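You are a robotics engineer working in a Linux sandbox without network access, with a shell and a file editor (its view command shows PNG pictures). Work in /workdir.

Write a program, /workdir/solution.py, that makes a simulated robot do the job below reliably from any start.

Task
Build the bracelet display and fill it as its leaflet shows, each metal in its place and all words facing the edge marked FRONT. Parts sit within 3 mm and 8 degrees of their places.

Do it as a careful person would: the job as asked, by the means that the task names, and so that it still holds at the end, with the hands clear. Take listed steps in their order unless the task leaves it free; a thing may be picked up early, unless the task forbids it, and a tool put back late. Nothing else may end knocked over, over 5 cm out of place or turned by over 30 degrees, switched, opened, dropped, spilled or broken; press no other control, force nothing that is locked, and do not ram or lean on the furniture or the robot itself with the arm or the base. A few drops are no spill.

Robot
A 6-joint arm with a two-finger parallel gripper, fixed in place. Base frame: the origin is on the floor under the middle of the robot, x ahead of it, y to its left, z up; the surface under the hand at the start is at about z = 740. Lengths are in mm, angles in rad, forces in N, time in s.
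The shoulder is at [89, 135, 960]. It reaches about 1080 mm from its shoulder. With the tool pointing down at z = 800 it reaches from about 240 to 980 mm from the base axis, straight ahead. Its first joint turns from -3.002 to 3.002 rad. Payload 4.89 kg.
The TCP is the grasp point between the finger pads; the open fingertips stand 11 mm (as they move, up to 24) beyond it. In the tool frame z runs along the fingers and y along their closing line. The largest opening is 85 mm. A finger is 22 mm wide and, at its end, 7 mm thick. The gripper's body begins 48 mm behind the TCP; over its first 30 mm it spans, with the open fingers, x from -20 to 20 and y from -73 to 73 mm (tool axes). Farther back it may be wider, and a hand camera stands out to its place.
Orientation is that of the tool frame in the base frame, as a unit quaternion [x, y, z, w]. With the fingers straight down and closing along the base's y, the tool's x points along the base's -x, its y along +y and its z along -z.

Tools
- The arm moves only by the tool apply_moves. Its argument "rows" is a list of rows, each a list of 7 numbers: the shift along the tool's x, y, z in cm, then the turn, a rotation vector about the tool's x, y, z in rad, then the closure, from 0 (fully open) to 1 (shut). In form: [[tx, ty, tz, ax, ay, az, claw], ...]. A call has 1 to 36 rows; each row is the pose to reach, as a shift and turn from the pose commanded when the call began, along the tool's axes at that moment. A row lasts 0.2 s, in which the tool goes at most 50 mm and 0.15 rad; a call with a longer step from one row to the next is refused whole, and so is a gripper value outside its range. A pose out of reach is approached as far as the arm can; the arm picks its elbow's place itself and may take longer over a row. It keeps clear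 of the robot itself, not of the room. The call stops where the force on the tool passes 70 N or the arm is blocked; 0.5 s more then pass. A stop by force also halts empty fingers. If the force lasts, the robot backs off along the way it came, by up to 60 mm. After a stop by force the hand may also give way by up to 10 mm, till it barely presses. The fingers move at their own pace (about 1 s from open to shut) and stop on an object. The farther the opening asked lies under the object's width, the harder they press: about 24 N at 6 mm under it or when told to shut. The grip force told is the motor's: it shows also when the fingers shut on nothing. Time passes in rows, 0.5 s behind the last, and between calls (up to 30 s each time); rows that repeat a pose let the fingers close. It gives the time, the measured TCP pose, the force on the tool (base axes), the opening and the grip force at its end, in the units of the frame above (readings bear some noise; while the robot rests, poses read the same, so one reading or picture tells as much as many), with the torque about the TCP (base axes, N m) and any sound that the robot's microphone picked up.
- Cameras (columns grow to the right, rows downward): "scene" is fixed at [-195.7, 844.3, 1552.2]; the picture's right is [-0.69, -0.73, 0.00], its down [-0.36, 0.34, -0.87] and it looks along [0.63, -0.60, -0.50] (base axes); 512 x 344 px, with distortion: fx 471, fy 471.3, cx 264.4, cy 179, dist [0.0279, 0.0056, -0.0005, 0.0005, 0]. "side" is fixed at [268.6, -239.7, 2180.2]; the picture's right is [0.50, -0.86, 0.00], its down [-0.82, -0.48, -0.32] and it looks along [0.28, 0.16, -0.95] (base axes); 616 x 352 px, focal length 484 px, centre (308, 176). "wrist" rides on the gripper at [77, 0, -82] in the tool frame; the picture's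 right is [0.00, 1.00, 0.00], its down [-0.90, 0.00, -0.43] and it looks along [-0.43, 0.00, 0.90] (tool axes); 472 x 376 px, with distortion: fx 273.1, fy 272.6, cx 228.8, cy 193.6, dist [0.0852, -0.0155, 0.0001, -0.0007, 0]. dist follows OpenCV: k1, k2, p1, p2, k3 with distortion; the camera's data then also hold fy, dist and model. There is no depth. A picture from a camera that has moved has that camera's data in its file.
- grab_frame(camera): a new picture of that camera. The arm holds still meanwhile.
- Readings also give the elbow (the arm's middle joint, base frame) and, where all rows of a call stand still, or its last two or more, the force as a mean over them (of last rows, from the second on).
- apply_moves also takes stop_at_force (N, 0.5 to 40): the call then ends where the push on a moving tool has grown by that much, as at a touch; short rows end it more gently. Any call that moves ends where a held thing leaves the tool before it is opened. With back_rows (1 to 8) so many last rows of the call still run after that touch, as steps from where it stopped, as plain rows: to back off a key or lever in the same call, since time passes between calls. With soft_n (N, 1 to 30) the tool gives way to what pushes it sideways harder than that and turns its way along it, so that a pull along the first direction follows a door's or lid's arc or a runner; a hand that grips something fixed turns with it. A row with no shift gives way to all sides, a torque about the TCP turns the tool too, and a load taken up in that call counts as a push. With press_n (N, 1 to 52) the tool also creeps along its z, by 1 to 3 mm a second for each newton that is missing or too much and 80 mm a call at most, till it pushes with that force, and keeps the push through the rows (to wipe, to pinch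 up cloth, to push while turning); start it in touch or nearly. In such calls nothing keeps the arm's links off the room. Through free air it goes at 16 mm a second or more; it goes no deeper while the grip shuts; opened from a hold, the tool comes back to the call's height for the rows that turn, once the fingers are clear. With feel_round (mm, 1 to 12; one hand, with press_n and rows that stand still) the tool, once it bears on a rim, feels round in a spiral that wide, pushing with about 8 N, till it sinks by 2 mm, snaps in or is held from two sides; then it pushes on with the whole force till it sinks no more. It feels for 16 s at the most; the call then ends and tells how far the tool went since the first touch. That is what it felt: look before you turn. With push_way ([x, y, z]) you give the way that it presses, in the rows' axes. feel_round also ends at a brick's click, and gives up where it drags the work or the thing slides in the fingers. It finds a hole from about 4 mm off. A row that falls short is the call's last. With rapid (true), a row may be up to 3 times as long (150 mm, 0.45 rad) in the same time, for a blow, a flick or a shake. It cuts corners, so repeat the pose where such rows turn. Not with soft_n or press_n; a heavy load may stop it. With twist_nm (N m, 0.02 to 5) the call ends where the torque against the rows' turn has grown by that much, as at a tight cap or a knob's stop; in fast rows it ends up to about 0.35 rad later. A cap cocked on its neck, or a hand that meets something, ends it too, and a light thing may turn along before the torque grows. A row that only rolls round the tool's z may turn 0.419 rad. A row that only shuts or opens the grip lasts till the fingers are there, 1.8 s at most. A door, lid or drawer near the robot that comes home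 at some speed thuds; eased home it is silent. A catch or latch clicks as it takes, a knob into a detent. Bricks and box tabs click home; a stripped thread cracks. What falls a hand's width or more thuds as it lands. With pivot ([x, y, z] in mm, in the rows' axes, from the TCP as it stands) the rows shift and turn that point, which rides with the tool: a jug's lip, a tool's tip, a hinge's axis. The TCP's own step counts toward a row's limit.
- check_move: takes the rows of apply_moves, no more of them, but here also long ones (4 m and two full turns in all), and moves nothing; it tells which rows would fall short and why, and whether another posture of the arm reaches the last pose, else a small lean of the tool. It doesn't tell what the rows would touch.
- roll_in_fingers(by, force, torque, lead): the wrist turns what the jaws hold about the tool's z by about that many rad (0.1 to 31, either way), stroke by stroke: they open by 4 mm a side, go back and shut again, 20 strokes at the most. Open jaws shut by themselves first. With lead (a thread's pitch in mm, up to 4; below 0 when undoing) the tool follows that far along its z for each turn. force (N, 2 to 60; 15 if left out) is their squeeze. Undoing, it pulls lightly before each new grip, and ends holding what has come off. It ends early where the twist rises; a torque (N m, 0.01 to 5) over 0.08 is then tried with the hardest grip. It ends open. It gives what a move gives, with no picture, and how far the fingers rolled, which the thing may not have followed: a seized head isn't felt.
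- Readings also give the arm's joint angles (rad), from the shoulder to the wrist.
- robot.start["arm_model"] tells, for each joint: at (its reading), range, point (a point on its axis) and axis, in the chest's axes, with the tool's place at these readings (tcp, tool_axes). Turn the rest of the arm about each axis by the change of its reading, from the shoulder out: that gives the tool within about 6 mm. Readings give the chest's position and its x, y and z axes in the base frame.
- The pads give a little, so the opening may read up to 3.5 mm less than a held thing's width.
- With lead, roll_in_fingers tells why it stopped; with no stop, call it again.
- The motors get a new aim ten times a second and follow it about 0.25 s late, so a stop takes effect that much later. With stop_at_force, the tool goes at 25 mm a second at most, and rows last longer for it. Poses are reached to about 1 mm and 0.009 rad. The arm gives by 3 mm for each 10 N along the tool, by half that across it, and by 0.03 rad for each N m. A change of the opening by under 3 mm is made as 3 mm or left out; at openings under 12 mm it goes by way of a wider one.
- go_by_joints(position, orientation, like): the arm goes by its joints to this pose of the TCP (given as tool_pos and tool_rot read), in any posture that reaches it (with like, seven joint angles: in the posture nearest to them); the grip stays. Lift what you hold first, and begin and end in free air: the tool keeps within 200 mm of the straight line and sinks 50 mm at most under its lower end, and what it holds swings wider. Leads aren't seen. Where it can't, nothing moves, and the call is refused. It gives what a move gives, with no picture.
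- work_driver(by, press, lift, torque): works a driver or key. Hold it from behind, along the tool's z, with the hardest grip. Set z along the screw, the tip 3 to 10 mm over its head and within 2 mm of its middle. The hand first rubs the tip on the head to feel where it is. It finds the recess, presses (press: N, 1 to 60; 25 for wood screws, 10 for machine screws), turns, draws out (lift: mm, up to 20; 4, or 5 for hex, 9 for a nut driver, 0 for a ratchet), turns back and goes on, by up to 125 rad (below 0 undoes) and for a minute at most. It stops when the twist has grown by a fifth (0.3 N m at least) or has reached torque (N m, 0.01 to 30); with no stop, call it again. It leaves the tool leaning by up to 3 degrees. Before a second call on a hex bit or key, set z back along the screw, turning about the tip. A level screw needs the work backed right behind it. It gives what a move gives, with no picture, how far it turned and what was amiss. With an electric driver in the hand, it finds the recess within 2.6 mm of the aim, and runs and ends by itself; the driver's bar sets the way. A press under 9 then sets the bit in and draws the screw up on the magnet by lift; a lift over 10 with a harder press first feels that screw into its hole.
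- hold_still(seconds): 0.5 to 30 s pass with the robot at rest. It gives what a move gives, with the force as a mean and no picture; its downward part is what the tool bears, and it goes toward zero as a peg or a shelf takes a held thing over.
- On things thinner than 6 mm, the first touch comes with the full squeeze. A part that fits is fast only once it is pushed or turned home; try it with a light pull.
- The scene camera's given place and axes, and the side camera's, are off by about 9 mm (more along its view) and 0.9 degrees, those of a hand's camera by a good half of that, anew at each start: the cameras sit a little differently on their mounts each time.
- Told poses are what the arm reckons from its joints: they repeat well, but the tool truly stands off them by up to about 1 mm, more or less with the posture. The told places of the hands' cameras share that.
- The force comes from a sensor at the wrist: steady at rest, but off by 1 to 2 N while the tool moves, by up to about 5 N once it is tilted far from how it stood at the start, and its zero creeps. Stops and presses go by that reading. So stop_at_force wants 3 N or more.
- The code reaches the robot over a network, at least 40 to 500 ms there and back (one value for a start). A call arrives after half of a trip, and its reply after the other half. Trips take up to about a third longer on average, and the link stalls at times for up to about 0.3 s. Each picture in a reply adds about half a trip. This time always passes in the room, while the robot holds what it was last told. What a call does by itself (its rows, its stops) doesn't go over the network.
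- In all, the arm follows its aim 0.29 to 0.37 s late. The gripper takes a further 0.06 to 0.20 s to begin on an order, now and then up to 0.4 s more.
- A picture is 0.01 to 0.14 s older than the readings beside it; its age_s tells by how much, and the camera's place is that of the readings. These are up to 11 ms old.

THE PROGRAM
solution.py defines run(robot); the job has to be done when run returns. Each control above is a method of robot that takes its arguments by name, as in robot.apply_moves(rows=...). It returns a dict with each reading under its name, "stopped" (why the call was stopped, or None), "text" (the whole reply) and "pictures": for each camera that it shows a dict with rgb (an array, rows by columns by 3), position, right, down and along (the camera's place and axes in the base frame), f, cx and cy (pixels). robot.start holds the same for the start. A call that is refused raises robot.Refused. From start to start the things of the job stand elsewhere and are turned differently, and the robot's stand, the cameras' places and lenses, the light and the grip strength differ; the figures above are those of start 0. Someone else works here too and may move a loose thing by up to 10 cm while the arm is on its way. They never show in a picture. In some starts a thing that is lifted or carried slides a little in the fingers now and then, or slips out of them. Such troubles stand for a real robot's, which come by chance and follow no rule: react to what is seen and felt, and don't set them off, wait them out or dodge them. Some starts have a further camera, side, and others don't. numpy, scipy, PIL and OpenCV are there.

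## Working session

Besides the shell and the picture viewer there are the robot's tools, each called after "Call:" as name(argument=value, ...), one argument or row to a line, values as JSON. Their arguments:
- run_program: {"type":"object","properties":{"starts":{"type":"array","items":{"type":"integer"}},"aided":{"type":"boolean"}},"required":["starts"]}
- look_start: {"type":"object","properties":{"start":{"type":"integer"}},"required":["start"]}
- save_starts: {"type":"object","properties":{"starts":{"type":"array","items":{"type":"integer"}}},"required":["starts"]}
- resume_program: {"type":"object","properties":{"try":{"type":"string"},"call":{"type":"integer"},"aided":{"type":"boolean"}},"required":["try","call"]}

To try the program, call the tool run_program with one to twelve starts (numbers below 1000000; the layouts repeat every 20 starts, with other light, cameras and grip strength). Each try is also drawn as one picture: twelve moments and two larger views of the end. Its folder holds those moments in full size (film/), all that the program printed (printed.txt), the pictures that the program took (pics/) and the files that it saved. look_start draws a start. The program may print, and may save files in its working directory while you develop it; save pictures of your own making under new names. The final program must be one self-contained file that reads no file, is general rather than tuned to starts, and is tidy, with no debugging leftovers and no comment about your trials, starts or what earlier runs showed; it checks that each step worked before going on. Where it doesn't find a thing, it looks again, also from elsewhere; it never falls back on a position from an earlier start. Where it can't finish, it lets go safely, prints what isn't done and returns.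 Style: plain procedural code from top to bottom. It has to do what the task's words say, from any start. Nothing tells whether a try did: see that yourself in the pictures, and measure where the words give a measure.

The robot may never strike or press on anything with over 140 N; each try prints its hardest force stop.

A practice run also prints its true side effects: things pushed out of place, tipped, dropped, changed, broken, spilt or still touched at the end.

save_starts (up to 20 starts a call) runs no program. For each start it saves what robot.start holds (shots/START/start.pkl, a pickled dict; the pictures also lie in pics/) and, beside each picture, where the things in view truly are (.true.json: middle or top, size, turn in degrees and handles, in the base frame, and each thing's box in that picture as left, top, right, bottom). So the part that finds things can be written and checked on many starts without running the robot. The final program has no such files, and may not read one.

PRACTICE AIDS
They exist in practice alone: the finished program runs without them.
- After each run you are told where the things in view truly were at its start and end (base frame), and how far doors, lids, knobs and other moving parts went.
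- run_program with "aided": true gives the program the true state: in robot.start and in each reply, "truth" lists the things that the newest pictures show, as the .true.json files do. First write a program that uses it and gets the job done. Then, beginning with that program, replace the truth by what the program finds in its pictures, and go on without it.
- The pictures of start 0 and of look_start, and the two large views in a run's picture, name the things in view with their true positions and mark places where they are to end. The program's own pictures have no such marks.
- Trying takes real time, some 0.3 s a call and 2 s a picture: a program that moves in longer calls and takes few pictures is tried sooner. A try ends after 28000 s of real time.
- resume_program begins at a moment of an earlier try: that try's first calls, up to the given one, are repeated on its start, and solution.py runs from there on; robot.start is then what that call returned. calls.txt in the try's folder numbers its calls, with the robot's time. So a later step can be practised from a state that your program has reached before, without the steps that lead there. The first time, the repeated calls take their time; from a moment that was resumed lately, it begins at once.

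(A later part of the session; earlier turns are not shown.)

```bash
cd /workdir/dev; cat s5*.py
```

```text
# ---------------------------------------------------------------- the arm's reach
# The hand frame is the tool frame turned upright: z up, y along the closing line, the camera at -x.

UPRIGHT = np.diag([-1.0, 1.0, -1.0, 1.0])
CAMERA_IN_HAND = np.array([-77.0, 0.0, 80.0])
SHOULDER = np.array([60.0, 0.0, 960.0])
ROLL_LIMIT = 168.0
JOINT_RADIUS = 68.0


def arm_of(hand):
    """The wrist's centre, the level axes of the arm's plane, and the way from the forearm to the wrist."""
    wrist = transform(hand, [0, 0, 242])
    x, y, _ = wrist - SHOULDER
    angle = np.arctan2(y, x) - np.arcsin(min(133 / np.hypot(x, y), 1))
    out, left = np.array([np.cos(angle), np.sin(angle), 0]), np.array([-np.sin(angle), np.cos(angle), 0])
    link = np.cross(left, hand[:3, 2])
    return wrist, out, left, link / np.linalg.norm(link)


def roll_of(hand):
    """How far the last joint is from the middle of its range."""
    link = arm_of(hand)[3]
    return -np.degrees(np.arctan2(link @ hand[:3, 1], link @ hand[:3, 0]))


def stretch(hand):
    """How far the pose lies beyond the arm's reach; below zero it is within."""
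    wrist, out, _, link = arm_of(hand)
    way = wrist - 100 * link - SHOULDER
    return np.hypot(way @ out, way[2]) - 812


def cramp(hand):
    """How far the pose lies too near the robot's base; below zero it is far enough."""
    return 295 - np.hypot(*(arm_of(hand)[0] - SHOULDER)[:2])


def hand_boxes(opening):
    """Boxes that hold the gripper and its camera, in the hand frame."""
    fingers = np.sort(gripper_boxes(opening) * [-1, 1, -1], axis=1)
    return np.concatenate([fingers, [[[-42, -45, 78], [42, 45, 200]], [[-102, -28, 62], [0, 28, 200]]]])


def joints_of(hand):
    """The middles of the wrist's housings and of the forearm's end."""
    wrist, _, left, link = arm_of(hand)
    return np.array([wrist, wrist - 100 * link, wrist - 100 * link - 127 * left])


def arm_room(hand, points):
    """The distance from the wrist and the forearm to these points and to the table."""
    joints = joints_of(hand)
    return min(cdist(joints, points).min(), joints[:, 2].min() - TABLE) - JOINT_RADIUS


def wall_room(hand, opening):
    """The distance from the hand, the wrist and the forearm to the wall."""
    if state["wall"] is None:
        return np.inf
    back = inverse(state["wall"])
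    return min(transform(back, joints_of(hand))[:, 1].min() - JOINT_RADIUS,
               transform(back @ hand, corners_of(hand_boxes(opening)))[:, 1].min())


def within_reach(hand):
    """The pose itself, or the nearest one that the arm can take and that keeps off the wall."""
    hand = shifted(hand, *transform(pose(yaw=bearing(arm_of(hand)[0] - SHOULDER)), [max(cramp(hand), 0), 0, 0]))
    roll = roll_of(hand)
    hand = hand @ pose(yaw=np.clip(roll, -ROLL_LIMIT, ROLL_LIMIT) - roll)
    while wall_room(hand, state["opening"]) < 20:
        hand = shifted(hand, *(4 * state["wall"][:3, 1]))
    while stretch(hand) > 0:
        hand = shifted(hand, *(-4 * arm_of(hand)[1]))
    return hand


def between(start, end, share):
    """A pose on the straight way, turned so that the last joint stays in its range."""
    leans = [to_step(inverse(levelled(T)) @ T) for T in (start, end)]
    lean = from_step(leans[0] + share * (leans[1] - leans[0]))
    place = start[:3, 3] + share * (end[:3, 3] - start[:3, 3])
    about = roll_of(end) - roll_of(start) + wrap(bearing(arm_of(end)[1]) - bearing(arm_of(start)[1]))
    turn = about + wrap(yaw_of(end) - yaw_of(start) - about)
    return pose(*place, yaw_of(start) + share * turn) @ lean


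# ---------------------------------------------------------------- keeping clear

def all_but(*parts):
    return [other for other in state["parts"] if not any(other is part for part in parts)]


def obstacles(*left_out):
    """Points on everything known that stands on the table."""
    clouds = [transform(part["pose"], SHAPES[part["kind"]]["points"]) for part in all_but(state["held"], *left_out)]
    return np.vstack([state["leaflet"], *clouds])


def room_round(T, boxes, points, upward=1.0):
    """How far the boxes at pose T, and the space over them, are from the points and the table.

    Distances up and down count `upward` times.
    """
    local = transform(inverse(T), points)
    corners = corners_of(boxes)
    near = ((local > corners.min(0) - 50) & (local < corners.max(0) + [50, 50, np.inf])).all(1)
    local = local[near][:, None, :]
    outside = np.maximum((boxes[:, 0] - local) * [1, 1, upward], (local - boxes[:, 1]) * [1, 1, 0]).clip(0)
    over_table = upward * (transform(T, corners)[:, 2].min() - TABLE)
    return min(np.linalg.norm(outside, axis=-1).min(initial=50.0), over_table)


def clearance(hand, points):
    """How much room the hand, the space between its fingers, and what it holds have at a pose."""
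    boxes = hand_boxes(state["opening"])
    boxes[:, :, 1] = np.abs(boxes[:, :, 1]).max(1, keepdims=True) * [-1, 1]
    room = min(room_round(hand, boxes, points), arm_room(hand, points))
    if state["held"]:
        frame = levelled(hand)
        held = transform(inverse(frame) @ hand @ state["in_hand"], SHAPES[state["held"]["kind"]]["points"])
        room = min(room, room_round(frame, np.array([[held.min(0), held.max(0)]]), points))
    return room


def lift_needed(hand, room, points):
    """How far a pose has to be raised to have this much room."""
    low, high = 0.0, 0.0 if clearance(hand, points) >= room else max(TABLE + 390 - hand[2, 3], 0)
    while high - low > 3:
        middle = (low + high) / 2
        low, high = (low, middle) if clearance(shifted(hand, z=middle), points) >= room else (middle, high)
    return high


def raised(hand, room):
    hand = within_reach(hand)
    return within_reach(shifted(hand, z=lift_needed(hand, room, obstacles())))


# ---------------------------------------------------------------- moving

def note(reply):
    """Keeps the readings of a reply."""
    tool = np.eye(4)
    tool[:3, :3] = Rotation.from_quat(reply["tool_rot"]).as_matrix()
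    tool[:3, 3] = reply["tool_pos"]
    state.update(hand=tool @ UPRIGHT, opening=reply["grip_width"], stopped=reply["stopped"])


def send(robot, poses, **options):
    """Drives the hand through these poses, one row each; tells whether nothing stopped it."""
    back = inverse(state["hand"] @ UPRIGHT)
    steps = [to_step(back @ T @ UPRIGHT) for T in poses]
    rows = [[*map(float, step[:3] / 10), *map(float, step[3:]), state["claw"]] for step in steps]
    try:
        note(robot.apply_moves(rows=rows, **options))
    except robot.Refused as refusal:
        print(f"A move was refused: {refusal}")
        state["stopped"] = None
        return False
    part = state["held"]
    if part:
        part["pose"] = part["last_held"] = state["hand"] @ state["in_hand"]
        if state["opening"] < 0.6 * state["width"] or "left the tool" in str(state["stopped"]):
            print(f"The {part['kind']} slipped out of the fingers.")
            part["fallen"], state["held"] = True, None
            return False
    return not state["stopped"]


def rows_between(start, end, pace):
    """How many rows the way between two poses takes at full pace."""
    return max(apart(start, end)[0] / pace, 8 * apart(start, between(start, end, 1 / 8))[1] / 6.0, 0.01)


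def follow(robot, path, pace):
    """Moves the hand along a path, starting and ending gently; tells whether nothing stopped it."""
    path = [state["hand"], *path]
    marks = np.cumsum([0, *(rows_between(start, end, pace) for start, end in zip(path, path[1:]))])
    count = int(np.ceil(1.6 * marks[-1]))
    shares = 0.5 - 0.5 * np.cos(np.pi * np.arange(1, count + 1) / count)
    places = np.interp(shares * marks[-1], marks, np.arange(len(path))).clip(0, len(path) - 1.000001)
    poses = [between(path[int(place)], path[int(place) + 1], place % 1) for place in places]
    return all(send(robot, poses[first:first + 36]) for first in range(0, count, 36))


def move(robot, goal, pace=30.0):
    return follow(robot, [goal], pace)


def settle(robot, goal):
    """Brings the hand to a pose as closely as the arm allows."""
    for _ in range(3):
        if not move(robot, goal, 15.0):
            return False
        miss = to_step(inverse(goal) @ state["hand"])
        if np.hypot(miss[0], miss[1]) < 0.3 and np.abs(miss[3:]).max() < 0.003:
            break
    return True


def creep(robot, goal, stride, force):
    """Moves in short rows until the goal or a touch; tells whether it got there untouched."""
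    start = state["hand"]
    count = int(np.clip(np.ceil(apart(start, goal)[0] / stride), 1, 36))
    return send(robot, [between(start, goal, (i + 1) / count) for i in range(count)], stop_at_force=force)


def travel(robot, goal):
    """Takes the hand to a pose, over whatever stands in the way but no higher than that asks for."""
    start, points = state["hand"], obstacles()
    shares = np.linspace(0, 1, int(rows_between(start, goal, 20.0)) + 2)
    room = 20.0 if len(shares) > 8 else min(20.0, clearance(start, points) - 1, clearance(goal, points) - 1)
    path = [within_reach(between(start, goal, share)) for share in shares]
    needs = np.array([T[2, 3] + lift_needed(T, room, points) for T in path])
    steps = np.abs(np.arange(len(path))[:, None] - np.arange(len(path)))
    heights = (needs - 20.0 * (steps - 1).clip(0)).max(1) if len(path) > 8 else np.full(len(path), needs.max())
    heights = np.minimum(np.maximum.accumulate(heights), np.maximum.accumulate(heights[::-1])[::-1])
    path = [within_reach(shifted(T, z=height - T[2, 3])) for T, height in zip(path, heights)]
    if max(apart(T, between(start, goal, share))[0] for T, share in zip(path, shares)) < 1:
        return move(robot, goal)
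    return move(robot, path[0]) and follow(robot, path[1:], 35.0) and move(robot, goal)


def grip(robot, opening):
    state["claw"] = float(np.clip(1 - opening / 85.3, 0, 1))
    send(robot, [state["hand"]])


# ---------------------------------------------------------------- looking

def look(robot):
    """A new view from the wrist camera."""
    view = make_view(robot.grab_frame(camera="wrist")["pictures"]["wrist"], np.eye(4), state["opening"])
    view["tool"] = view["told"] @ state["tool_in_camera"]
    state["hand"] = view["tool"] @ UPRIGHT
    if state["held"]:
        view["held"] = [(SHAPES[state["held"]["kind"]], state["hand"] @ state["in_hand"])]
    return view


def view_from(robot, hand):
    travel(robot, hand)
    return look(robot)


def viewpoint(target, yaw, distance, lean):
    """The hand pose from which the camera has a point in clear view at this distance."""
    hand = pose(yaw=yaw, pitch=-lean)
    sight = hand[:3, :3] @ pose(pitch=-14)[:3, :3] @ [0, 0, -distance]
    return raised(shifted(hand, *(target - sight - transform(hand, CAMERA_IN_HAND))), 40)


def views_round(robot, centre, spots):
    """Views of spots round a point, each as (away from the robot, to its left, turn, distance, lean)."""
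    frame = pose(*centre[:2], max(centre[2], TABLE + PLINTH_HEIGHT), bearing(centre))
    return [view_from(robot, viewpoint(transform(frame, [x, y, 0]), yaw_of(frame) + turn, distance, lean))
            for x, y, turn, distance, lean in spots]
```

```bash
cd /workdir/dev; sed -n 1,260p s6*.py
```

```text
# ---------------------------------------------------------------- finding the parts

COUNT = {"board": 1, "side": 2, "step": 2, "sign": 1, "former": 6, "cuff": 6}
# The heights over the table at which each kind is laid out.
LAID_OUT = {"board": (0,), "side": (24,), "step": (18,), "sign": (12,), "former": (0, 8), "cuff": (0, 8)}
# The ways in which a part can be put down on level ground, upright first. A step is laid flat from its end.
RESTS = {"side": [pose(z=13), pose(z=5, pitch=90), pose(z=5, pitch=-90)],
         "step": [pose(), pose(z=118.6, pitch=-68), pose(z=16, roll=180)],
         "former": [pose(), pose(z=20.1, roll=90), pose(z=20.1, roll=-90), pose(z=26, roll=180)],
         "cuff": [pose(), pose(z=23.2, roll=90), pose(z=19.5, roll=-90), pose(z=15, roll=180)]}
# The pitches and rolls at which a fallen part is looked for.
LEANS = {"side": [(0, 0), (0, 15), (0, -15), *((way * pitch, 0) for pitch in (20, 45, 70, 90) for way in (1, -1))],
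         "step": [(0, 0), *((way * pitch, turn * roll) for way in (1, -1) for turn in (1, -1)
                                      for pitch, roll in ((10, 0), (20, 0), (0, 25), (0, 55), (0, 90), (12, 25)))],
         "sign": list(product((0, 10, 20, 30), (0, 45, -45, 90))),
         "former": [(30, 0), (60, 0), *((0, roll) for roll in (0, 30, 60, 90, 135, 180))],
         "cuff": [(30, 0), (-30, 0), (65, 0), (-65, 0), *((0, roll) for roll in (0, 30, -30, 60, -60, 90, -90))]}
# The heights over the table on which it may have come to rest.
LEVELS = (0, 8, 20, 40, 53, 66, 79, 89, 102, 115)
# Up to which turn, and in which steps.
FALLEN_TURNS = {"side": (360, 4), "step": (180, 3), "sign": (360, 3), "former": (360, 15), "cuff": (360, 15)}
# The turns that put a part upside down where it is.
FLIPS = {"step": pose(z=STEP_THICKNESS, roll=180), "former": pose(z=21.6, roll=180),
         "cuff": pose(z=15, pitch=180), "sign": pose(z=44.2, pitch=180)}
SIGN_TURNS = [flip @ pose(yaw=yaw) for flip in (pose(), FLIPS["sign"]) for yaw in (0, 180)]
# The agreement from which on a part counts as found.
CONFIRMED = {"board": 0.45, "side": 0.42, "step": 0.38, "sign": 0.4, "former": 0.33, "cuff": 0.28}
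# Points inside those kinds of parts that have a colour of their own.
INSIDE = {"former": patch((-17, 17), (-7, 7), 13, 5), "step": patch((-100, 100), (-18, 18), 4.5, 9),
          "sign": transform(pose(roll=90), patch((-100, 100), (6, 38), 0, 8)),
          "side": transform(pose(pitch=-90), patch((5, 55), (0, 80), 0, 8))}
# How the viewpoints are moved from one survey of the table to the next.
SURVEY_SHIFTS = ((0, 0), (-80, 60), (60, 30))
# How each metal tints what it mirrors.
TINTS = {"aluminium": (0.0, 0.0), "brass": (0.47, -1.2), "copper": (0.85, -0.62)}
# What is stamped on the cuffs of each metal.
WORDS = {"aluminium": "be kind", "brass": "courage", "copper": "blessed"}


def parts_of(kind):
    return [part for part in state["parts"] if part["kind"] == kind]


def display():
    """The plinth and what has been put in place on it."""
    return [part for part in state["parts"] if part["placed"]]


def bodies_of(parts):
    return [(SHAPES[part["kind"]], part["pose"]) for part in parts]


def hiding(*parts):
    """The other known parts, which may hide these."""
    return bodies_of(all_but(state["held"], *parts))


def lettering(views, T, points):
    """How much the brightness varies over these points of a part, as it does where words stand."""
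    colours = colours_at(views, T, points)
    return np.std(brightness(colours)) if len(colours) > 30 else 0.0


def sign_faces(views, T):
    """Straightened pictures of the front of a sign at pose T, from the views that show it."""
    x, z = np.meshgrid(np.arange(-90, 91, 1.5), np.arange(35, 8, -1))
    front, faces = transform(T, np.stack([x, np.full(x.shape, -1.9), z], -1)), []
    for view in views:
        (pixels, inside), eye = project(view, front), transform(inverse(T), camera_of(view)[:3, 3])
        if eye[1] < -0.3 * np.linalg.norm(eye) and inside.mean() > 0.7:
            faces.append(brightness(sample(view["image"], pixels)))
    return faces


def sign_words(views, T):
    """The clearest picture of the strip on which the words of a sign at pose T stand."""
    return max((face[5:-5, 4:-4] for face in sign_faces(views, T)), key=np.std, default=np.zeros((1, 1)))


def strokes_of(image):
    return cv2.GaussianBlur(image, (0, 0), 0.7) - cv2.GaussianBlur(image, (0, 0), 3, sigmaY=0.5)


def word_match(word, view, T):
    """How well the wall of a cuff at pose T, unrolled, matches this word written the right way up."""
    canvas = np.zeros((108, 600), np.uint8)
    for place, letter in zip(300 + 58 * (np.arange(len(word)) - len(word) // 2), word):
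        width = cv2.getTextSize(letter, cv2.FONT_HERSHEY_SIMPLEX, 2, 1)[0][0]
        cv2.putText(canvas, letter, (int(place + 1 - width / 2), 76), cv2.FONT_HERSHEY_SIMPLEX, 2, 255, 6)
    written = cv2.GaussianBlur(cv2.resize(np.float32(canvas), (161, 41), interpolation=cv2.INTER_AREA), (0, 0), 1.4)
    wall = [oval_edges(30.7, 23.2, z, np.linspace(210, 330, 161), [])[:, :3] for z in np.linspace(14, 1, 41)]
    seen = brightness(sample(view["image"], project(view, transform(T, wall))[0]))
    return np.abs(cv2.matchTemplate(strokes_of(seen)[2:-2, 17:-17], strokes_of(written)[7:-7, 22:-22],
                                    cv2.TM_CCOEFF_NORMED)).max()


def tints_of(cuff, views):
    """Compares the colours on a cuff's wall with those of the ground that the wall mirrors."""
    T, rows, tints = cuff["pose"], oval_edges(29.8, 22.3, 7.5, np.linspace(130, 410, 57), [(1, 0)]), []
    for view in views:
        to_eye = transform(inverse(T), camera_of(view)[:3, 3]) - rows[:, :3]
        slant = (to_eye * rows[:, 6:9]).sum(1) / np.linalg.norm(to_eye, axis=1)
        out, seen, both = np.sign(slant)[:, None] * rows[:, 6:9], np.abs(slant) > 0.25, []
        for points in (transform(T, rows[:, :3] + out), transform(T, rows[:, :3] + 9 * out - [0, 0, 7.5])):
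            pixels, inside = project(view, points)
            seen &= inside & ~blocked(view, points, hiding(cuff))
            both.append(tint_of(sample(view["image"], pixels)))
        tints.append((both[0] - both[1])[seen])
    return np.vstack(tints)


def name_metals(seen, views):
    """Adds what the views show of these cuffs' colours, and shares the metals out, two cuffs to each.

    The cuffs just seen count most, and those in place keep their metal.
    """
    def misfit(cuff, metal):
        weight = min(len(cuff["tints"]) / 20, 1) * (1 + any(cuff is one for one in seen))
        return (weight * np.sum((np.median(cuff["tints"], axis=0) - TINTS[metal]) ** 2)
                + 100 * (cuff["placed"] and cuff["metal"] != metal))
    for cuff in seen:
        if tilt_of(cuff["pose"]) < 25 and cuff["pose"][2, 3] < TABLE + 14:
            cuff["tints"] = np.vstack([cuff["tints"], tints_of(cuff, views)])
    cuffs, metals = parts_of("cuff"), 2 * list(TINTS)
    if cuffs:
        for i, j in zip(*linear_sum_assignment([[misfit(cuff, metal) for metal in metals] for cuff in cuffs])):
            cuffs[i]["metal"] = metals[j]


def middle_of(kind, T):
    return transform(T, [0, 0, SHAPES[kind]["points"][:, 2].max() / 2])


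def has_space(kind, T, play):
    """Whether a part at this pose keeps out of the table, the leaflet and the known parts."""
    points, middle = transform(T, SHAPES[kind]["points"][::3]), middle_of(kind, T)
    depths = [TABLE - points[:, 2].min()]
    for shape, other in hiding():
        local = transform(inverse(other), points)[:, None]
        depths.append(np.minimum(local - shape["boxes"][:, 0], shape["boxes"][:, 1] - local).min(-1).max(initial=0))
    return (max(depths) < play and cdist([middle[:2]], state["leaflet"][:, :2]).min() > 10
            and all(np.linalg.norm(middle - middle_of(kind, twin["pose"])) > 12 for twin in parts_of(kind)))


def is_steady(kind, T, play):
    """Whether a part at this pose has its weight over the places where it touches the table and the known parts."""
    points = transform(T, SHAPES[kind]["points"])
    near = obstacles()
    near = near[((near > points.min(0) - 15) & (near < points.max(0) + 15)).all(1)]
    gaps = np.minimum(points[:, 2] - TABLE, cdist(points, near).min(1, initial=99) - 3)
    touching = np.float32(points[gaps < play, :2])
    middle = tuple(map(float, points.mean(0)[:2]))
    return len(touching) > 0 and cv2.pointPolygonTest(cv2.convexHull(touching), middle, True) > -3 * play


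def looks_right(kind, views, T):
    """Whether a part can lie at this pose, and the colours there suit its kind: a former is dark, the sign isn't wooden."""
    if kind in ("former", "sign"):
        colours = colours_at(views, T, INSIDE[kind], hiding())
        if len(colours) < 10:
            return False
        colour = np.median(colours, axis=0)
        if colour[0] > 0.45 * state["plinth_red"] and (kind == "former" or tint_of(colour)[0] > state["table_tint"][0] + 0.35):
            return False
    return kind == "board" or has_space(kind, T, 4)


def stands_apart(kind, T):
    """Whether a large part at this pose is away from the plinth, and no known part has its middle at, over or under its."""
    if kind not in ("former", "cuff") and apart(T, display()[0]["pose"])[0] < 200:
        return False
    return kind == "board" or all(
        np.hypot(*(middle_of(kind, T) - middle_of(other["kind"], other["pose"]))[:2]) > (30 if kind == other["kind"] else 22)
        for other in all_but(*parts_of("board"), *parts_of("tray")))


def fit_loose(kind, views, guess, others):
    """Fits a loose part: lying as laid out if it may be, else level at any height, or else anyhow."""
    laid_out = [pose(*guess[:2, 3], TABLE + height, yaw_of(guess)) for height in LAID_OUT[kind]
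                if abs(guess[2, 3] - TABLE - height) < 12 and tilt_of(guess) < 25]
    level = [levelled(guess)] if tilt_of(guess) < 25 and not laid_out else []
    return fit(kind, views, [(laid_out, LYING), (level, LEVEL), ([guess], LOOSE)], others)


def nudged(kind, T):
    """Poses that are tipped or shifted a little from this one, to all sides."""
    about = pose(*middle_of(kind, T))
    return [about @ pose(yaw=turn) @ nudge @ pose(yaw=-turn) @ inverse(about) @ T
            for turn in range(0, 360, 45) for nudge in (pose(pitch=6), pose(z=3, pitch=15), pose(8, 0, 6), pose(8, 0, -6))]


def add_part(kind, T, views):
    part = {"kind": kind, "pose": T, "last_held": T, "metal": None, "tints": np.zeros((1, 2)),
            "placed": False, "handled": False, "fallen": False, "failed": []}
    if kind in INSIDE:
        part["colour"] = np.median(colours_at(views, T, INSIDE[kind]), axis=0)
    if kind == "sign":
        part["pose"] = max(T, T @ pose(yaw=180), key=lambda turned: sign_words(views, turned).std())
        part["words"] = strokes_of(sign_words(views, part["pose"]))
    state["parts"].append(part)


def refit(part, views):
    """Fits a part anew; tells whether the views confirm it."""
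    kind = part["kind"]
    if part["placed"]:
        T, score = fit(kind, views, [([part["pose"]], SEATED), ([part["pose"]], LOOSE)], hiding(part))
    else:
        T, score = fit_loose(kind, views, part["pose"], hiding(part))
        while score < 0.48:
            near, better = fit(kind, views, [(nudged(kind, T), LOOSE)], hiding(part))
            if better < max(score, CONFIRMED[kind]) + 0.07:
                break
            T, score = fit_loose(kind, views, near, hiding(part))[0], better
    show(f"  refit {kind} {score:.2f}", T, part["pose"])
    if score > CONFIRMED[kind] - 0.08:
        part["pose"] = T
    return score > CONFIRMED[kind] - 0.08


def discover(kind, views):
    """Adds the parts of a kind that the views show lying as laid out, and that aren't known yet."""
    fits = []
    for view in views:
        for _, guess in search(view, kind, 1.1 * (camera_of(view)[2, 3] - TABLE), [pose(z=np.mean(LAID_OUT[kind]))], 8):
            if not any(apart(guess, T)[0] < 8 and score > CONFIRMED[kind] + 0.1 for T, score in fits):
                fits.append(fit_loose(kind, views, guess, hiding()))
    for T, score in sorted(fits, key=lambda pair: -pair[1]):
        blank = kind == "sign" and max(sign_words(views, T @ pose(yaw=yaw)).std() for yaw in (0, 180)) < 0.45
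        if (score > CONFIRMED[kind] and len(parts_of(kind)) < COUNT[kind]
                and not blank and stands_apart(kind, T) and looks_right(kind, views, T)):
            add_part(kind, T, views)
            refit(state["parts"][-1], views)
            show(f"found {kind} {score:.2f}", T)


def way_up_merit(part, views, T):
    """How well a pose suits a step's pegs, a former's socket and bevel, or the words on a cuff or the sign."""
    kind, others = part["kind"], hiding(part)
    around = [(SHAPES[kind], T), *others]
    if kind == "step":
        return agreement("pegs", views, T, around) + 0.2 * (tilt_of(T) > 120)
    if kind == "former":
        return agreement(kind, views, T, others) + 0.3 * agreement("socket", views, T, around) + 0.08 * (tilt_of(T) < 60)
    if kind == "cuff":
        return sum(max(word_match(WORDS[part["metal"]], view, T), 0.45) for view in views) + 0.04 * (tilt_of(T) < 60)
    matches = [cv2.matchTemplate(strokes_of(face), part["words"], cv2.TM_CCOEFF_NORMED) for face in sign_faces(views, T)]
    return sum(match.max() - 0.4 for match in matches) - apart(T, part["last_held"])[1] / 2000


def tell_way_up(part, views):
    """Chooses among the poses in which a part has much the same outline."""
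    kind, T = part["kind"], part["pose"]
    if kind in FLIPS:
        poses = [T @ turn for turn in (SIGN_TURNS if kind == "sign" else (pose(), FLIPS[kind]))]
        if kind == "former":
            poses[1], _ = fit(kind, views, [(poses[1:], LOOSE)], hiding(part))
        part["pose"] = max(poses, key=lambda turned: way_up_merit(part, views, turned))
```

```bash
cd /workdir/dev; sed -n 261,500p s6*.py
```

```text
        show(f"  way up {tilt_of(part['pose']):.0f} " + " ".join(f"{way_up_merit(part, views, X):.2f}" for X in poses))


def in_sight(part, views):
    """Whether the views together show nearly all of a part."""
    points = transform(part["pose"], SHAPES[part["kind"]]["edges"][::4, :3])
    return np.any([project(view, points)[1] & ~blocked(view, points, hiding(part)) for view in views], axis=0).mean() > 0.8


def follow_tray(views):
    """Keeps track of the tray by the sign that stands in it."""
    guesses = [pose(*sign["pose"][:2, 3], TABLE, yaw_of(sign["pose"])) @ pose(y=-35)
               for sign in parts_of("sign") if not sign["handled"]]
    known = parts_of("tray")
    T, score = fit("tray", views, [(guesses + [tray["pose"] for tray in known], LYING)], hiding(*known))
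    if score > 0.25 or (guesses and not known):
        state["parts"] = all_but(*known)
        add_part("tray", T, views)
    show(f"  tray {score:.2f}", T)


def take_stock(views, kinds):
    """Forgets the loose parts that are gone from their places, and adds those that are new."""
    for kind in kinds:
        for part in parts_of(kind):
            if not part["placed"] and in_sight(part, views) and not refit(part, views):
                if part["handled"]:
                    part["fallen"] = True
                else:
                    state["parts"] = all_but(part)
        if len(parts_of(kind)) < COUNT[kind]:
            discover(kind, views)
    name_metals(parts_of("cuff"), views)
    if "sign" in kinds:
        follow_tray(views)
    show("  metals " + " ".join(f"{c['metal'][:2]}{np.round(np.median(c['tints'], axis=0), 2)}" for c in parts_of("cuff")))


def find_plinth(robot):
    """Finds the plinth and its FRONT, and calibrates the wrist camera on it; tells whether that worked."""
    for _ in range(4):
        scene = make_view(robot.grab_frame(camera="scene")["pictures"]["scene"])
        score, T = search(scene, "plinth", 700, [pose()], 1, 4.0)[0]
        view = views_round(robot, T[:3, 3], [(0, 0, 0, 370, 0)])[0] if score > 0.45 else look(robot)
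        _, T = search(view, "plinth", 400, [pose()], 1, 3.0)[0]
        views = [view, *views_round(robot, T[:3, 3], [(0, -60, 0, 300, 25), (0, -170, 0, 330, 0), (0, -50, -110, 230, 0),
                                                      (-40, 0, 0, 190, 0), (0, 50, 90, 230, 0), (0, 170, 0, 330, 0)])]
        T, score = calibrate(views, T)
        if score > 0.62:
            front = patch((-22, 22), (-90, -80), PLINTH_HEIGHT, 1.5)
            add_part("plinth", max(T, T @ pose(yaw=180), key=lambda turned: lettering(views, turned, front)), views)
            state["parts"][0]["placed"], state["table"] = True, pose(*T[:3, 3], bearing(T[:, 3]))
            state["plinth_red"] = np.median(colours_at(views, T, patch((-90, 90), (-70, 70), PLINTH_HEIGHT, 20))[:, 0])
            ground = colours_at(views, state["table"], patch((-220, -150), (-120, 120), 0, 10))
            state["table_tint"] = np.median(tint_of(ground), axis=0)
            show(f"plinth {score:.2f}", state["parts"][0]["pose"])
            return True
    return False


def find_surroundings(robot):
    """Finds the wall at the table's right edge and the leaflet behind the plinth, to keep off them."""
    centre, views = state["table"][:3, 3], []
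    for spots in ([(20, 0, 0, 400, 10), (-20, -280, -10, 440, 0)], [(0, -300, -60, 400, 0), (60, 80, 0, 400, 0)]):
        views += views_round(robot, centre, spots)
        wall_rise, wall = border(views[1:], state["table"] @ pose(y=-570), bareness, 400, 80, 180)
        card_rise, card = border(views, state["table"] @ pose(220, yaw=-90), brightness, 410, 130, 110)
        if wall_rise > 0.3 and card_rise > 0.8:
            break
    if wall_rise > 0.3:
        state["wall"], state["table"] = wall, pose(*centre, yaw_of(wall))
    if card_rise > 0.8:
        state["leaflet"] = transform(card @ pose(roll=59), patch((-220, 220), (0, 330), 0, 12))
    show(f"wall {wall_rise:.2f} leaflet {card_rise:.2f}", wall)


def look_in_front(robot):
    """Looks at the table between the display and the robot, where parts can be put down."""
    state["front_views"] = views_round(robot, transform(state["table"], [-220, 0, 0]), [(0, 0, 0, 380, 0)])


def survey(robot, shift):
    """Takes stock of the parts to the left and right of the plinth, from viewpoints moved by `shift`."""
    centre = transform(state["table"], [*shift, 0])
    views = views_round(robot, centre, [(x, y, 0, 260, 0) for x, y in (
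        (130, -210), (130, -370), (-10, -370), (-150, -370), (-150, -210), (-10, -210))])
    take_stock(views, ("board", "former", "cuff"))
    views = views_round(robot, centre, [(-90, 290, 0, 350, 0), (-30, 350, 30, 300, 15), (80, 300, -30, 300, 0)])
    take_stock(views, ("side", "step", "sign"))


def views_near(robot, place, kind, spread):
    distance = 250 if kind in ("former", "cuff") else 340
    return views_round(robot, place, [(-spread, -spread, 0, distance, 0), (-spread, spread, 0, distance, 10),
                                      (spread, spread / 2, 0, distance, 0), (spread, -spread, 0, distance, 0)])


def views_from_behind(robot):
    """Views of the back of the plinth that reach under the upper step."""
    plinth = display()[0]["pose"]
    return [view_from(robot, viewpoint(transform(plinth, [x, 40, 25]), yaw_of(plinth) - 90, 240, lean))
            for x, lean in ((50, 10), (50, 35), (-50, 35), (-50, 10))]


def read_words(robot, part):
    """Looks at the words on a cuff or the sign, if they run about level, to tell which way up it is."""
    upright = min(part["pose"], part["pose"] @ FLIPS[part["kind"]], key=tilt_of)
    spots = ((-14, 50, 32), (0, 62, 32), (14, 50, 32)) if part["kind"] == "cuff" else ((0, 30, 130), (180, 30, 130))
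    if tilt_of(upright) < 35:
        grip(robot, 85)
        views = [view_from(robot, raised(levelled(upright) @ pose(yaw=turn) @ pose(0, -away, height, 90), 12))
                 for turn, away, height in spots]
        refit(part, views)
        tell_way_up(part, views)


def look_round(robot, part):
    """Takes stock of the parts near one that wasn't as expected."""
    views = views_near(robot, part["pose"][:3, 3], part["kind"], 60)
    take_stock(views, ("board", "former", "cuff") if part["kind"] in ("former", "cuff") else ("side", "step", "sign"))


def narrowed(view, part):
    """The view with an interest only in edges that border on a part's colour and belong to no known part.

    The table's colour is left out, but for the sign, which is much like it.
    """
    interest = np.ones(view["image"].shape[:2], np.uint8)
    if "colour" in part:
        similar = likeness(view["image"], part["colour"]) * (1 - bareness(view["image"]) * (part["kind"] != "sign")) > 0.3
        interest = cv2.dilate(cv2.morphologyEx(np.uint8(similar), cv2.MORPH_OPEN, np.ones((2, 2))), np.ones((9, 9)))
    for other in state["parts"]:
        _, pixels, normals, _ = visible_edges(view, SHAPES[other["kind"]], other["pose"], hiding(other))
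        along = 2.5 * normals[:, ::-1] * [1, -1]
        cv2.polylines(interest, np.int32(np.rint(np.stack([pixels - along, pixels + along], 1))), False, 0, 2)
    return {**view, "interest": np.float32(interest)}


def fallen_guesses(part, views, radius):
    """Poses at which the views suggest a fallen part: the two likeliest of each view for each height and lean."""
    kind, start = part["kind"], part["last_held"]
    top = max(start[2, 3] - TABLE + 15, 30)
    leans = [pose(pitch=pitch, roll=roll) @ pose(*-middle_of(kind, pose())) for pitch, roll in sorted(set(LEANS[kind]))]
    rests = [shifted(T, z=height - transform(T, SHAPES[kind]["points"])[:, 2].min())
             for T in leans for height in LEVELS if height < (30 if kind == "side" else top)]
    guesses = [shifted(start, z=-drop) for drop in np.arange(0, top, 8)]
    for view in views:
        taken = Counter()
        for score, T in search(view, kind, radius, rests, 8, 3.0, range(0, *FALLEN_TURNS[kind])):
            rest = tuple(T[2].round(2))
            if score > 0.28 and taken[rest] < 2 and is_steady(kind, T, 7) and has_space(kind, T, 9):
                taken[rest] += 1
                if np.abs((np.array(guesses) - T) * [40, 40, 40, 1]).max((1, 2)).min() > 7:
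                    guesses.append(T)
    return guesses


def fallen_poses(part, views, radius, guesses=()):
    """The likely poses of a fallen part in these views with their merits, the best first."""
    kind, narrow, rated = part["kind"], [narrowed(view, part) for view in views], []

    def rate(guess):
        T, score = fit(kind, narrow, [([guess], LOOSE)], hiding())
        if score > 0.15 and looks_right(kind, views, T):
            doubt = np.hypot(*(T - part["last_held"])[:2, 3]) / 3000 + 0.25 * (not is_steady(kind, T, 4))
            rated.append((T, np.mean([weakest_agreement(kind, seen, T, hiding()) for seen in (views, narrow)]) - doubt))
            rated.sort(key=lambda pair: -pair[1])
    for guess in [*guesses, *fallen_guesses(part, narrow, radius)]:
        rate(guess)
    for count in (3, 2, 1):
        for guess in [near for T, _ in rated[:count] for near in nudged(kind, T)]:
            rate(guess)
    return rated


def hunt(robot, part):
    """Looks for a part that has fallen, and at what it may have hit: near by, behind the display, and farther off.

    The two likeliest finds of each round are checked in new views from round them.
    """
    kind, place, state["parts"] = part["kind"], part["last_held"][:3, 3] - [0, 0, 25], all_but(part)
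    move(robot, within_reach(shifted(state["hand"], z=80)))
    grip(robot, 85)
    best, enough, checked = 0.2, CONFIRMED[kind] + 0.08, []
    for turn, spread in enumerate((60, None, 120, 190), 1):
        views = views_near(robot, place, kind, spread) if spread else views_from_behind(robot)
        follow_display(views)
        for other in all_but(*display(), *parts_of("board"), *parts_of("tray")):
            if in_sight(other, views):
                refit(other, views)
        for guess, merit in fallen_poses(part, views, 240):
            middle = middle_of(kind, guess)
            if best < enough and merit > 0.15 and len(checked) < 2 * turn and np.all(cdist([middle], checked or [SHOULDER]) > 40):
                checked.append(middle)
                show(f"hunt wide {merit:.2f}", guess)
                near = views_near(robot, middle, kind, 50) + ([] if spread else views)
                T, merit = next(iter(fallen_poses(part, near, 130, [guess])), (None, 0))
                show(f"hunt {merit:.2f}", T)
                if merit > best:
                    best = merit
                    part.update(pose=T, fallen=False, failed=[], tints=np.median(part["tints"], axis=0)[None])
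                    tell_way_up(part, near)
        if best >= enough:
            break
    if not part["fallen"]:
        state["parts"].append(part)


def follow_display(views, guesses=()):
    """Moves the plinth and all that is on it to where the views show them; tells whether they do."""
    parts, found = display(), []
    for guess in [parts[0]["pose"], *guesses]:
        jump = guess @ inverse(parts[0]["pose"])
        motion = fit_motion([(shape, jump @ T) for shape, T in bodies_of(parts)], views, guess, LYING, hiding(*parts)) @ jump
        others = [(shape, motion @ T) for shape, T in bodies_of(parts)] + hiding(*parts)
        found.append(([agreement(part["kind"], views, motion @ part["pose"], others) for part in parts], motion))
    scores, motion = max(found, key=lambda pair: sum(pair[0]))
    show(f"  display {max(scores):.2f}", motion @ parts[0]["pose"], parts[0]["pose"])
    if max(scores) > 0.29:
        for part in parts:
            part["pose"] = motion @ part["pose"]
    return max(scores) > 0.29


def find_display(robot):
    """Looks for the display from higher up, in case it has been moved."""
    plinth = display()[0]["pose"]
    views = views_near(robot, plinth[:3, 3], "plinth", 50)
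    nearby = [plinth @ pose(x, y, 0, yaw) for x, y, yaw in product((-12, 0, 12), (-12, 0, 12), (-5, 0, 5))]
    afar = [min(T, T @ pose(yaw=180), key=lambda turned: apart(plinth, turned)[1])
            for view in views for _, T in search(view, "plinth", 220, [pose()], 2, 3.0)]
    return follow_display(views, nearby + afar)
```

```bash
cd /workdir/dev; sed -n 1,300p s7*.py
```

```text
# ---------------------------------------------------------------- choosing a grasp

def grasps(holds, depths):
    """Hand poses in a part's frame, leaning every way about the closing line.

    A hold is a pose between the pads, with y along the closing line, the part's width there and a cost;
    a depth tells how far the fingertips reach past that point, and a cost.
    """
    return [{"hand": hold @ pose(pitch=pitch) @ pose(z=fingertip(width) - depth), "width": width, "cost": cost + more}
            for hold, width, cost in holds for depth, more in depths for pitch in np.arange(-180, 180, 7.5)]


def oval_holds(a, b, z, slants):
    """Holds across an oval, for slants from its short axis with their costs."""
    return [(pose(0, 0, z, turn + side * slant), 2 * np.hypot(a * np.sin(np.radians(slant)), b * np.cos(np.radians(slant))), cost)
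            for slant, cost in slants for side in ((1, -1) if slant % 90 else (1,)) for turn in (0, 180)]


GRASPS = {
    "side": grasps([(pose(0, 22, 53, 90), 10, 0), (pose(0, 22, 53, -90), 10, 5)], ((17, 0), (9, 1.5)))
    + grasps([(pose(0, 74.5, 88, yaw), 26, 8) for yaw in (0, 180)], ((4, 0), (-2.5, 0.5), (-5.5, 1), (-9, 3)))
    + grasps([(pose(0, y, z, roll=roll), width, cost) for roll in (90, -90)
              for y, z, width, cost in ((-3, 24.6, 75.2, 7), (-27, 6.5, 38.9, 7), (-57.5, 16.8, 33.6, 9))], ((4, 0), (1, 2))),
    "step": grasps([(pose(x, 0, 4.5, yaw), 54, abs(x) / 12) for x in (0, -34, 34, -68, 68) for yaw in (0, 180)],
                   ((11, 0), (3.5, 1.5), (1.5, 3)))
    + grasps([(pose(x, 0, 4.5, yaw), 54, 12) for x in (-98, 98) for yaw in (0, 180)], ((8, 0), (2, 2)))
    + grasps([(pose(0, y, 12.5, yaw), 16.2, 9 + abs(y) / 3) for y in (0, -7, 7) for yaw in (90, -90)], ((2.2, 0), (-2, 3))),
    "sign": grasps([(pose(x, 0, z, yaw), 4, abs(x) / 10 + (z < 22)) for x, z, yaw in product((0, -45, 45), (33, 11), (0, 180))],
                   ((19, 0), (7, 1.5), (-2, 4)))
    + grasps([(pose(x, 0, 22.1, roll=roll), 44.2, abs(x) / 10) for x in (0, -35, 35, -70, 70) for roll in (90, -90)],
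             ((8, 0), (4, 1), (1.4, 2))),
    "former": grasps(oval_holds(27.4, 20.1, 13, ((0, 0), (30, 2.5), (55, 4), (90, 3))), ((10, 0), (4, 1), (-3, 3))),
    "cuff": grasps(oval_holds(30.7, 23.2, 7.5, ((60, 0), (54, 0.75), (48, 1.5), (72, 0), (90, 0))),
                   ((5, 0), (2, 1.5), (-1.5, 3), (-5, 5)))}


def room_at(hand, width, points):
    """The room that the hand has round a grasp; far below zero where the arm can't take the pose."""
    over = hand @ pose(z=35)
    if (abs(roll_of(hand)) > ROLL_LIMIT - 5 or tilt_of(hand) > 62
            or max(stretch(hand), stretch(over), cramp(hand), cramp(over)) > -3):
        return -100.0
    return min(room_round(hand, hand_boxes(width + 7), points, 3.0), arm_room(hand, points) - 6,
               wall_room(hand, width) - 6, wall_room(over, width) - 6)


def steadied(T):
    """A part's pose as the jaws will set it: without a slight tilt, or, upside down, without rocking on its pegs."""
    if tilt_of(T) > 158:
        return levelled(T @ pose(roll=180)) @ pose(roll=180)
    return levelled(T) if tilt_of(T) < 3.5 else T


def best_grasp(part, targets, at=None):
    """The best grasp both for picking a part, where it is or at another pose, and for placing it at one of the targets.

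    It comes with that target and with a merit, which is under -100 where the hand has no room.
    """
    T, points = steadied(part["pose"] if at is None else at), obstacles(part)
    options, best, aloft = [], {"merit": -999.0, "room": -100.0}, pose(z=2 * TABLE)
    for grasp in GRASPS[part["kind"]]:
        lean = tilt_of(T @ grasp["hand"])
        if lean < 62:
            failures = sum(np.allclose(grasp["hand"][:3, :3], other[:3, :3], atol=0.2) for other in part["failed"])
            for target in targets:
                tilt = tilt_of(target @ grasp["hand"])
                if tilt < 62:
                    awkwardness = lean / 12 + tilt / 5 + (max(lean, tilt) / 42) ** 4
                    options.append((grasp["cost"] + 3 * failures + awkwardness, grasp, target))
    for cost, grasp, target in sorted(options, key=lambda option: option[0]):
        if 5 - cost <= best["merit"]:
            break
        hand, width = grasp["hand"], grasp["width"]
        if room_round(aloft @ hand, hand_boxes(width + 7), transform(aloft, SHAPES[part["kind"]]["points"])) < 1:
            continue
        room = room_at(T @ hand, width, points)
        room = min(room, room_at(target @ hand, width, points) + 0.5) if room > -100 else room
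        merit = min(room, 5) - 100 * (room < 0.7) - cost
        if merit > best["merit"]:
            best = {**grasp, "target": target, "merit": merit, "room": room}
    return best


# ---------------------------------------------------------------- picking

# How far a part goes down from first meeting its carrier until it is home.
ENTRY = {"side": 13, "step": 8, "sign": 18, "former": 7, "cuff": 26}
# How a held part may have moved, in the hand's frame: hardly, by sliding, or by sliding and tipping.
FIRM = leeway(0.05, 0.5, 0.05, 0.05, 0.05, 0.3)
SLID = leeway(3, 0.5, 4, 0.05, 0.05, 0.3)
TIPPED = leeway(3, 0.5, 4, 0.1, 6, 0.3)
# By how much a slip has to agree better to be believed.
DOUBT = {"side": 0.1, "step": 0.12, "sign": 0.05, "former": 0.05, "cuff": 0.05}


def sight(robot, hand, kind, height):
    """Two views from the sides of the place under a hand pose, with the hand turned as it is there."""
    near = {"side": -10, "step": -50, "sign": -50}.get(kind, 35)
    return [view_from(robot, raised(hand @ pose(x, y, height), 15)) for x, y in ((near, -45), (75, 40))]


def hover_height(kind, grasp):
    """How far the hand has to go back from a grasp to have its fingertips clear of the part."""
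    points = transform(inverse(grasp["hand"]), SHAPES[kind]["points"])
    return points[np.abs(points[:, 0]) < 25, 2].max() + fingertip(grasp["width"]) + 12


def twisted_holds():
    """Poses in the hand, near the last one, at which an oval that has turned between the pads fills the opening."""
    kind = state["held"]["kind"]
    middle, holds = pose(*middle_of(kind, state["in_hand"])), []
    for yaw in range(-90, 91, 4):
        T = middle @ pose(yaw=yaw) @ inverse(middle) @ state["in_hand"]
        across = transform(T, SHAPES[kind]["points"])[:, 1]
        holds.append((abs(np.ptp(across) - state["opening"]) + abs(yaw) / 40, shifted(T, y=-(across.max() + across.min()) / 2)))
    return [pose(x, 0, z, pitch=pitch) @ T for _, T in sorted(holds, key=lambda pair: pair[0])[:4]
            for x, z, pitch in product(range(-12, 13, 4), (0, -5), (-12, 0, 12))]


def check_hold(robot):
    """Looks how the held part sits in the fingers now, compared with how it was gripped.

    The sign, when held by its faces, is seen edge-on, which shows no slip.
    """
    view, kind = look(robot), state["held"]["kind"]
    doubt = DOUBT[kind] if state["width"] > 6 else 1.0
    view.update(told=inverse(state["hand"]) @ view["told"], tool=UPRIGHT, held=[])
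    oval, pads = leeway(0, 0, 0, 2, 0, 4) * (kind in ("former", "cuff")), pose(z=10 - fingertip(state["opening"]))
    if oval.any() and abs(state["opening"] - state["width"]) > 1:
        state["gripped"], _ = fit(kind, [view], [(twisted_holds(), TIPPED + oval / 2)], (), pads)
        state["width"] = state["opening"]
        show(f"  twisted {_:.2f}", inverse(pads) @ state["gripped"] @ inverse(state["in_hand"]) @ pads)
    gripped = state["gripped"]
    shifts = [pose(x, 0, z) @ gripped for x, z in ((0, 4), (0, 0), (0, -4), (0, -9), (0, -14), (0, -19), (4, 0), (-4, 0))]
    tips = [pads @ pose(z=z, pitch=pitch) @ inverse(pads) @ gripped for z in (0, -6) for pitch in (-24, -14, -6, 0, 6, 14, 24)]
    T, score = fit(kind, [view], [([gripped], FIRM + oval), (shifts, SLID + oval)], (), pads, doubt)
    tipped, better = fit(kind, [view], [([state["in_hand"], *tips], TIPPED + oval)], (), pads)
    believed = better > score + doubt * (1 + apart(tipped, state["in_hand"])[1] / 15)
    state["in_hand"] = tipped if believed else T
    show(f"  hold {better if believed else score:.2f} {state['opening']}", inverse(pads) @ state["in_hand"] @ inverse(gripped) @ pads)


def is_covered(part):
    """Whether a step of the display hangs over a part."""
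    own = transform(part["pose"], SHAPES[part["kind"]]["points"])
    return any(cdist(own[:, :2], transform(step["pose"], SHAPES["step"]["points"])[:, :2]).min() < 6
               for step in display() if step["kind"] == "step" and step["pose"][2, 3] > own[:, 2].max() - 3)


def draw_out(robot, part):
    """Draws the held part out from under a step, towards the side from which the hand came."""
    plinth = display()[0]["pose"]
    way = plinth[:3, 1] * np.sign(transform(inverse(plinth) @ state["hand"], [0, 0, 200])[1] - 22.5)
    for rise in (4, 1, 1, 1, 0, 0, 0, 0):
        if not (state["held"] and is_covered(part) and creep(robot, shifted(state["hand"], *10 * way[:2], rise), 2.0, 10)):
            break


def lift(robot, part):
    """Lifts the part that the fingers have shut on; tells whether it stays in the hand."""
    gripped = inverse(state["hand"]) @ steadied(part["pose"])
    state.update(held=part, gripped=gripped, in_hand=gripped, width=state["opening"])
    part["handled"] = True
    check_hold(robot)
    state["gripped"] = state["in_hand"]
    draw_out(robot, part)
    creep(robot, shifted(state["hand"], z=28 + ENTRY[part["kind"]] * (part["kind"] in ("side", "sign"))), 2.5, 20)
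    if state["held"]:
        check_hold(robot)
    return state["held"] is part


def pick(robot, part, targets):
    """Takes a part in a way that suits one of these targets and lifts it; tells whether it is in the hand."""
    kind, metal, grasp = part["kind"], part["metal"], best_grasp(part, targets)
    views = sight(robot, steadied(part["pose"]) @ grasp["hand"], kind, hover_height(kind, grasp) + 10)
    if not refit(part, views):
        part["fallen"] = part["handled"]
        return False
    if kind == "cuff":
        name_metals([part], views)
    elif part["handled"]:
        tell_way_up(part, views)
    grasp = best_grasp(part, targets)
    show(f"  grasp merit {grasp['merit']:.1f} room {grasp['room']:.1f} w {grasp.get('width', 0):.0f}", grasp.get("hand"))
    if part["metal"] != metal or grasp["room"] < 0:
        return False
    width, hover = grasp["width"], hover_height(kind, grasp)
    grip(robot, width + (14 if width < 30 else 8))
    views.append(view_from(robot, steadied(part["pose"]) @ grasp["hand"] @ pose(z=hover)))
    if agreement(kind, views[-1:], part["pose"], hiding(part)) < 0.15 or not refit(part, views):
        return False
    hand = steadied(part["pose"]) @ grasp["hand"]
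    if settle(robot, hand @ pose(z=hover - 8)) and (creep(robot, hand, 2.5, 5) or apart(state["hand"], hand)[0] < 2):
        grip(robot, 0)
        if abs(state["opening"] - width) < 1.3:
            return lift(robot, part)
    show(f"  missed: opening {state['opening']} for {width:.1f}, {state['stopped']}", state["hand"], hand)
    part["failed"].append(grasp["hand"])
    grip(robot, max(state["opening"], width + 10))
    move(robot, hand @ pose(z=hover), 10)
    return False


# ---------------------------------------------------------------- placing

# Offsets along and across the hand at which a part is tried again where it lands on a rim.
PROBES = [(0, 0), (1.2, 0), (-1.2, 0), (0, 1.1), (0, -1.1), (2.4, 0), (-2.4, 0), (0, 2.2), (0, -2.2), (0, 0)]


def alike(kind, T):
    """The poses that are the same to look at for a part of this kind."""
    return [T, T @ pose(yaw=180)] if kind in ("step", "former") else [T]


def place_of(job):
    return levelled(display()[0]["pose"]) @ job["place"]


def seats_of(job):
    """Where a part may go: by where the parts that carry it really are, and within its play towards its place."""
    seat, carriers = place_of(job), [other["part"] for other in job["on"]]
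    if len(carriers) == 2:
        left, right = (transform(part["pose"], job["place"][:3, 3] - [0, 0, PLINTH_HEIGHT]) for part in carriers)
        seat = pose(*(left + right) / 2, bearing(right - left))
    elif carriers:
        T = min(alike(carriers[0]["kind"], levelled(carriers[0]["pose"])), key=lambda T: apart(T, seat)[1])
        seat = T @ inverse(job["on"][0]["place"]) @ job["place"]
    return alike(job["kind"], shifted(seat, *(place_of(job) - seat)[:3, 3] * [0.35, 0.35, 1]))


def sight_seat(robot, job, hand):
    """Measures the display and a job's carriers, with the hand turned as it will be there."""
    views = sight(robot, hand, job["kind"], ENTRY[job["kind"]] + 25)
    if not follow_display(views) and find_display(robot):
        return
    for carrier in job["on"]:
        if in_sight(carrier["part"], views):
            refit(carrier["part"], views)


def best_target(targets):
    """The target that suits the way the part is held, and the room that the hand has there."""
    points = obstacles()
    hands = [target @ inverse(state["in_hand"]) for target in targets]
    rooms = [room_at(hand, state["width"], points) for hand in hands]
    best = np.argmax([min(room, 5) - abs(roll_of(hand)) / 500 - tilt_of(hand) / 20 for room, hand in zip(rooms, hands)])
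    return targets[best], rooms[best]


def stops_on_way(start, target):
    """Poses low over the table that bring a part in from FRONT; from behind they lead round the robot's side."""
    plinth, table = levelled(display()[0]["pose"]), state["table"]
    ends = transform(inverse(plinth), [start[:3, 3], target[:3, 3]])
    stops = [(transform(plinth, [x, min(y, -150), 38]), target) for x, y, _ in ends]
    if ends[0, 1] > max(abs(ends[0, 0]), 120):
        corners = transform(inverse(table), [start[:3, 3], stops[1][0]])
        stops[:1] = [(transform(table, [-215, y, 38]), steadied(start)) for _, y, _ in corners]
    return [shifted(T, *(place - T[:3, 3])) for place, T in stops]


def carry(robot, target):
    """Takes the held part to a pose, and looks how it is held; tells whether it got there.

    What goes high up on the display is kept low for as long as may be.
    """
    part = state["held"]
    if part["kind"] in ("step", "former", "cuff") and np.hypot(*(target - part["pose"])[:2, 3]) > 110:
        for stop in stops_on_way(part["pose"], target):
            if not travel(robot, raised(stop @ inverse(state["in_hand"]), 20)):
                return False
        check_hold(robot)
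    if not travel(robot, target @ inverse(state["in_hand"])):
        return False
    check_hold(robot)
    return True


def touch_down(robot, aim, entry, depth):
    """Feels the way down to a hand pose, and up to `depth` beyond it; tells whether the part met something."""
    if not settle(robot, shifted(aim, z=entry + 22)):
        return False
    if creep(robot, shifted(aim, z=entry + 4), 2.0, 4) and settle(robot, shifted(aim, z=entry + 4)):
        creep(robot, shifted(aim, z=-depth), 1.0, 4)
    return bool(state["held"] and state["stopped"])


def lower(robot, target, entry, offsets, rims):
    """Lowers the held part onto a target, trying these offsets while it lands on a rim; tells whether it is down.

    It is down where the touch comes as low as the grip suggests, just where the picture of the hold
    suggests, or well below an earlier touch. `rims` collects the heights of those.
    """
    for x, y in offsets:
        if not state["held"] or not carry(robot, shifted(target, z=entry + 22)):
            return False
        hand = target @ inverse(state["in_hand"])
        if room_at(hand, state["width"], obstacles()) < -1:
```

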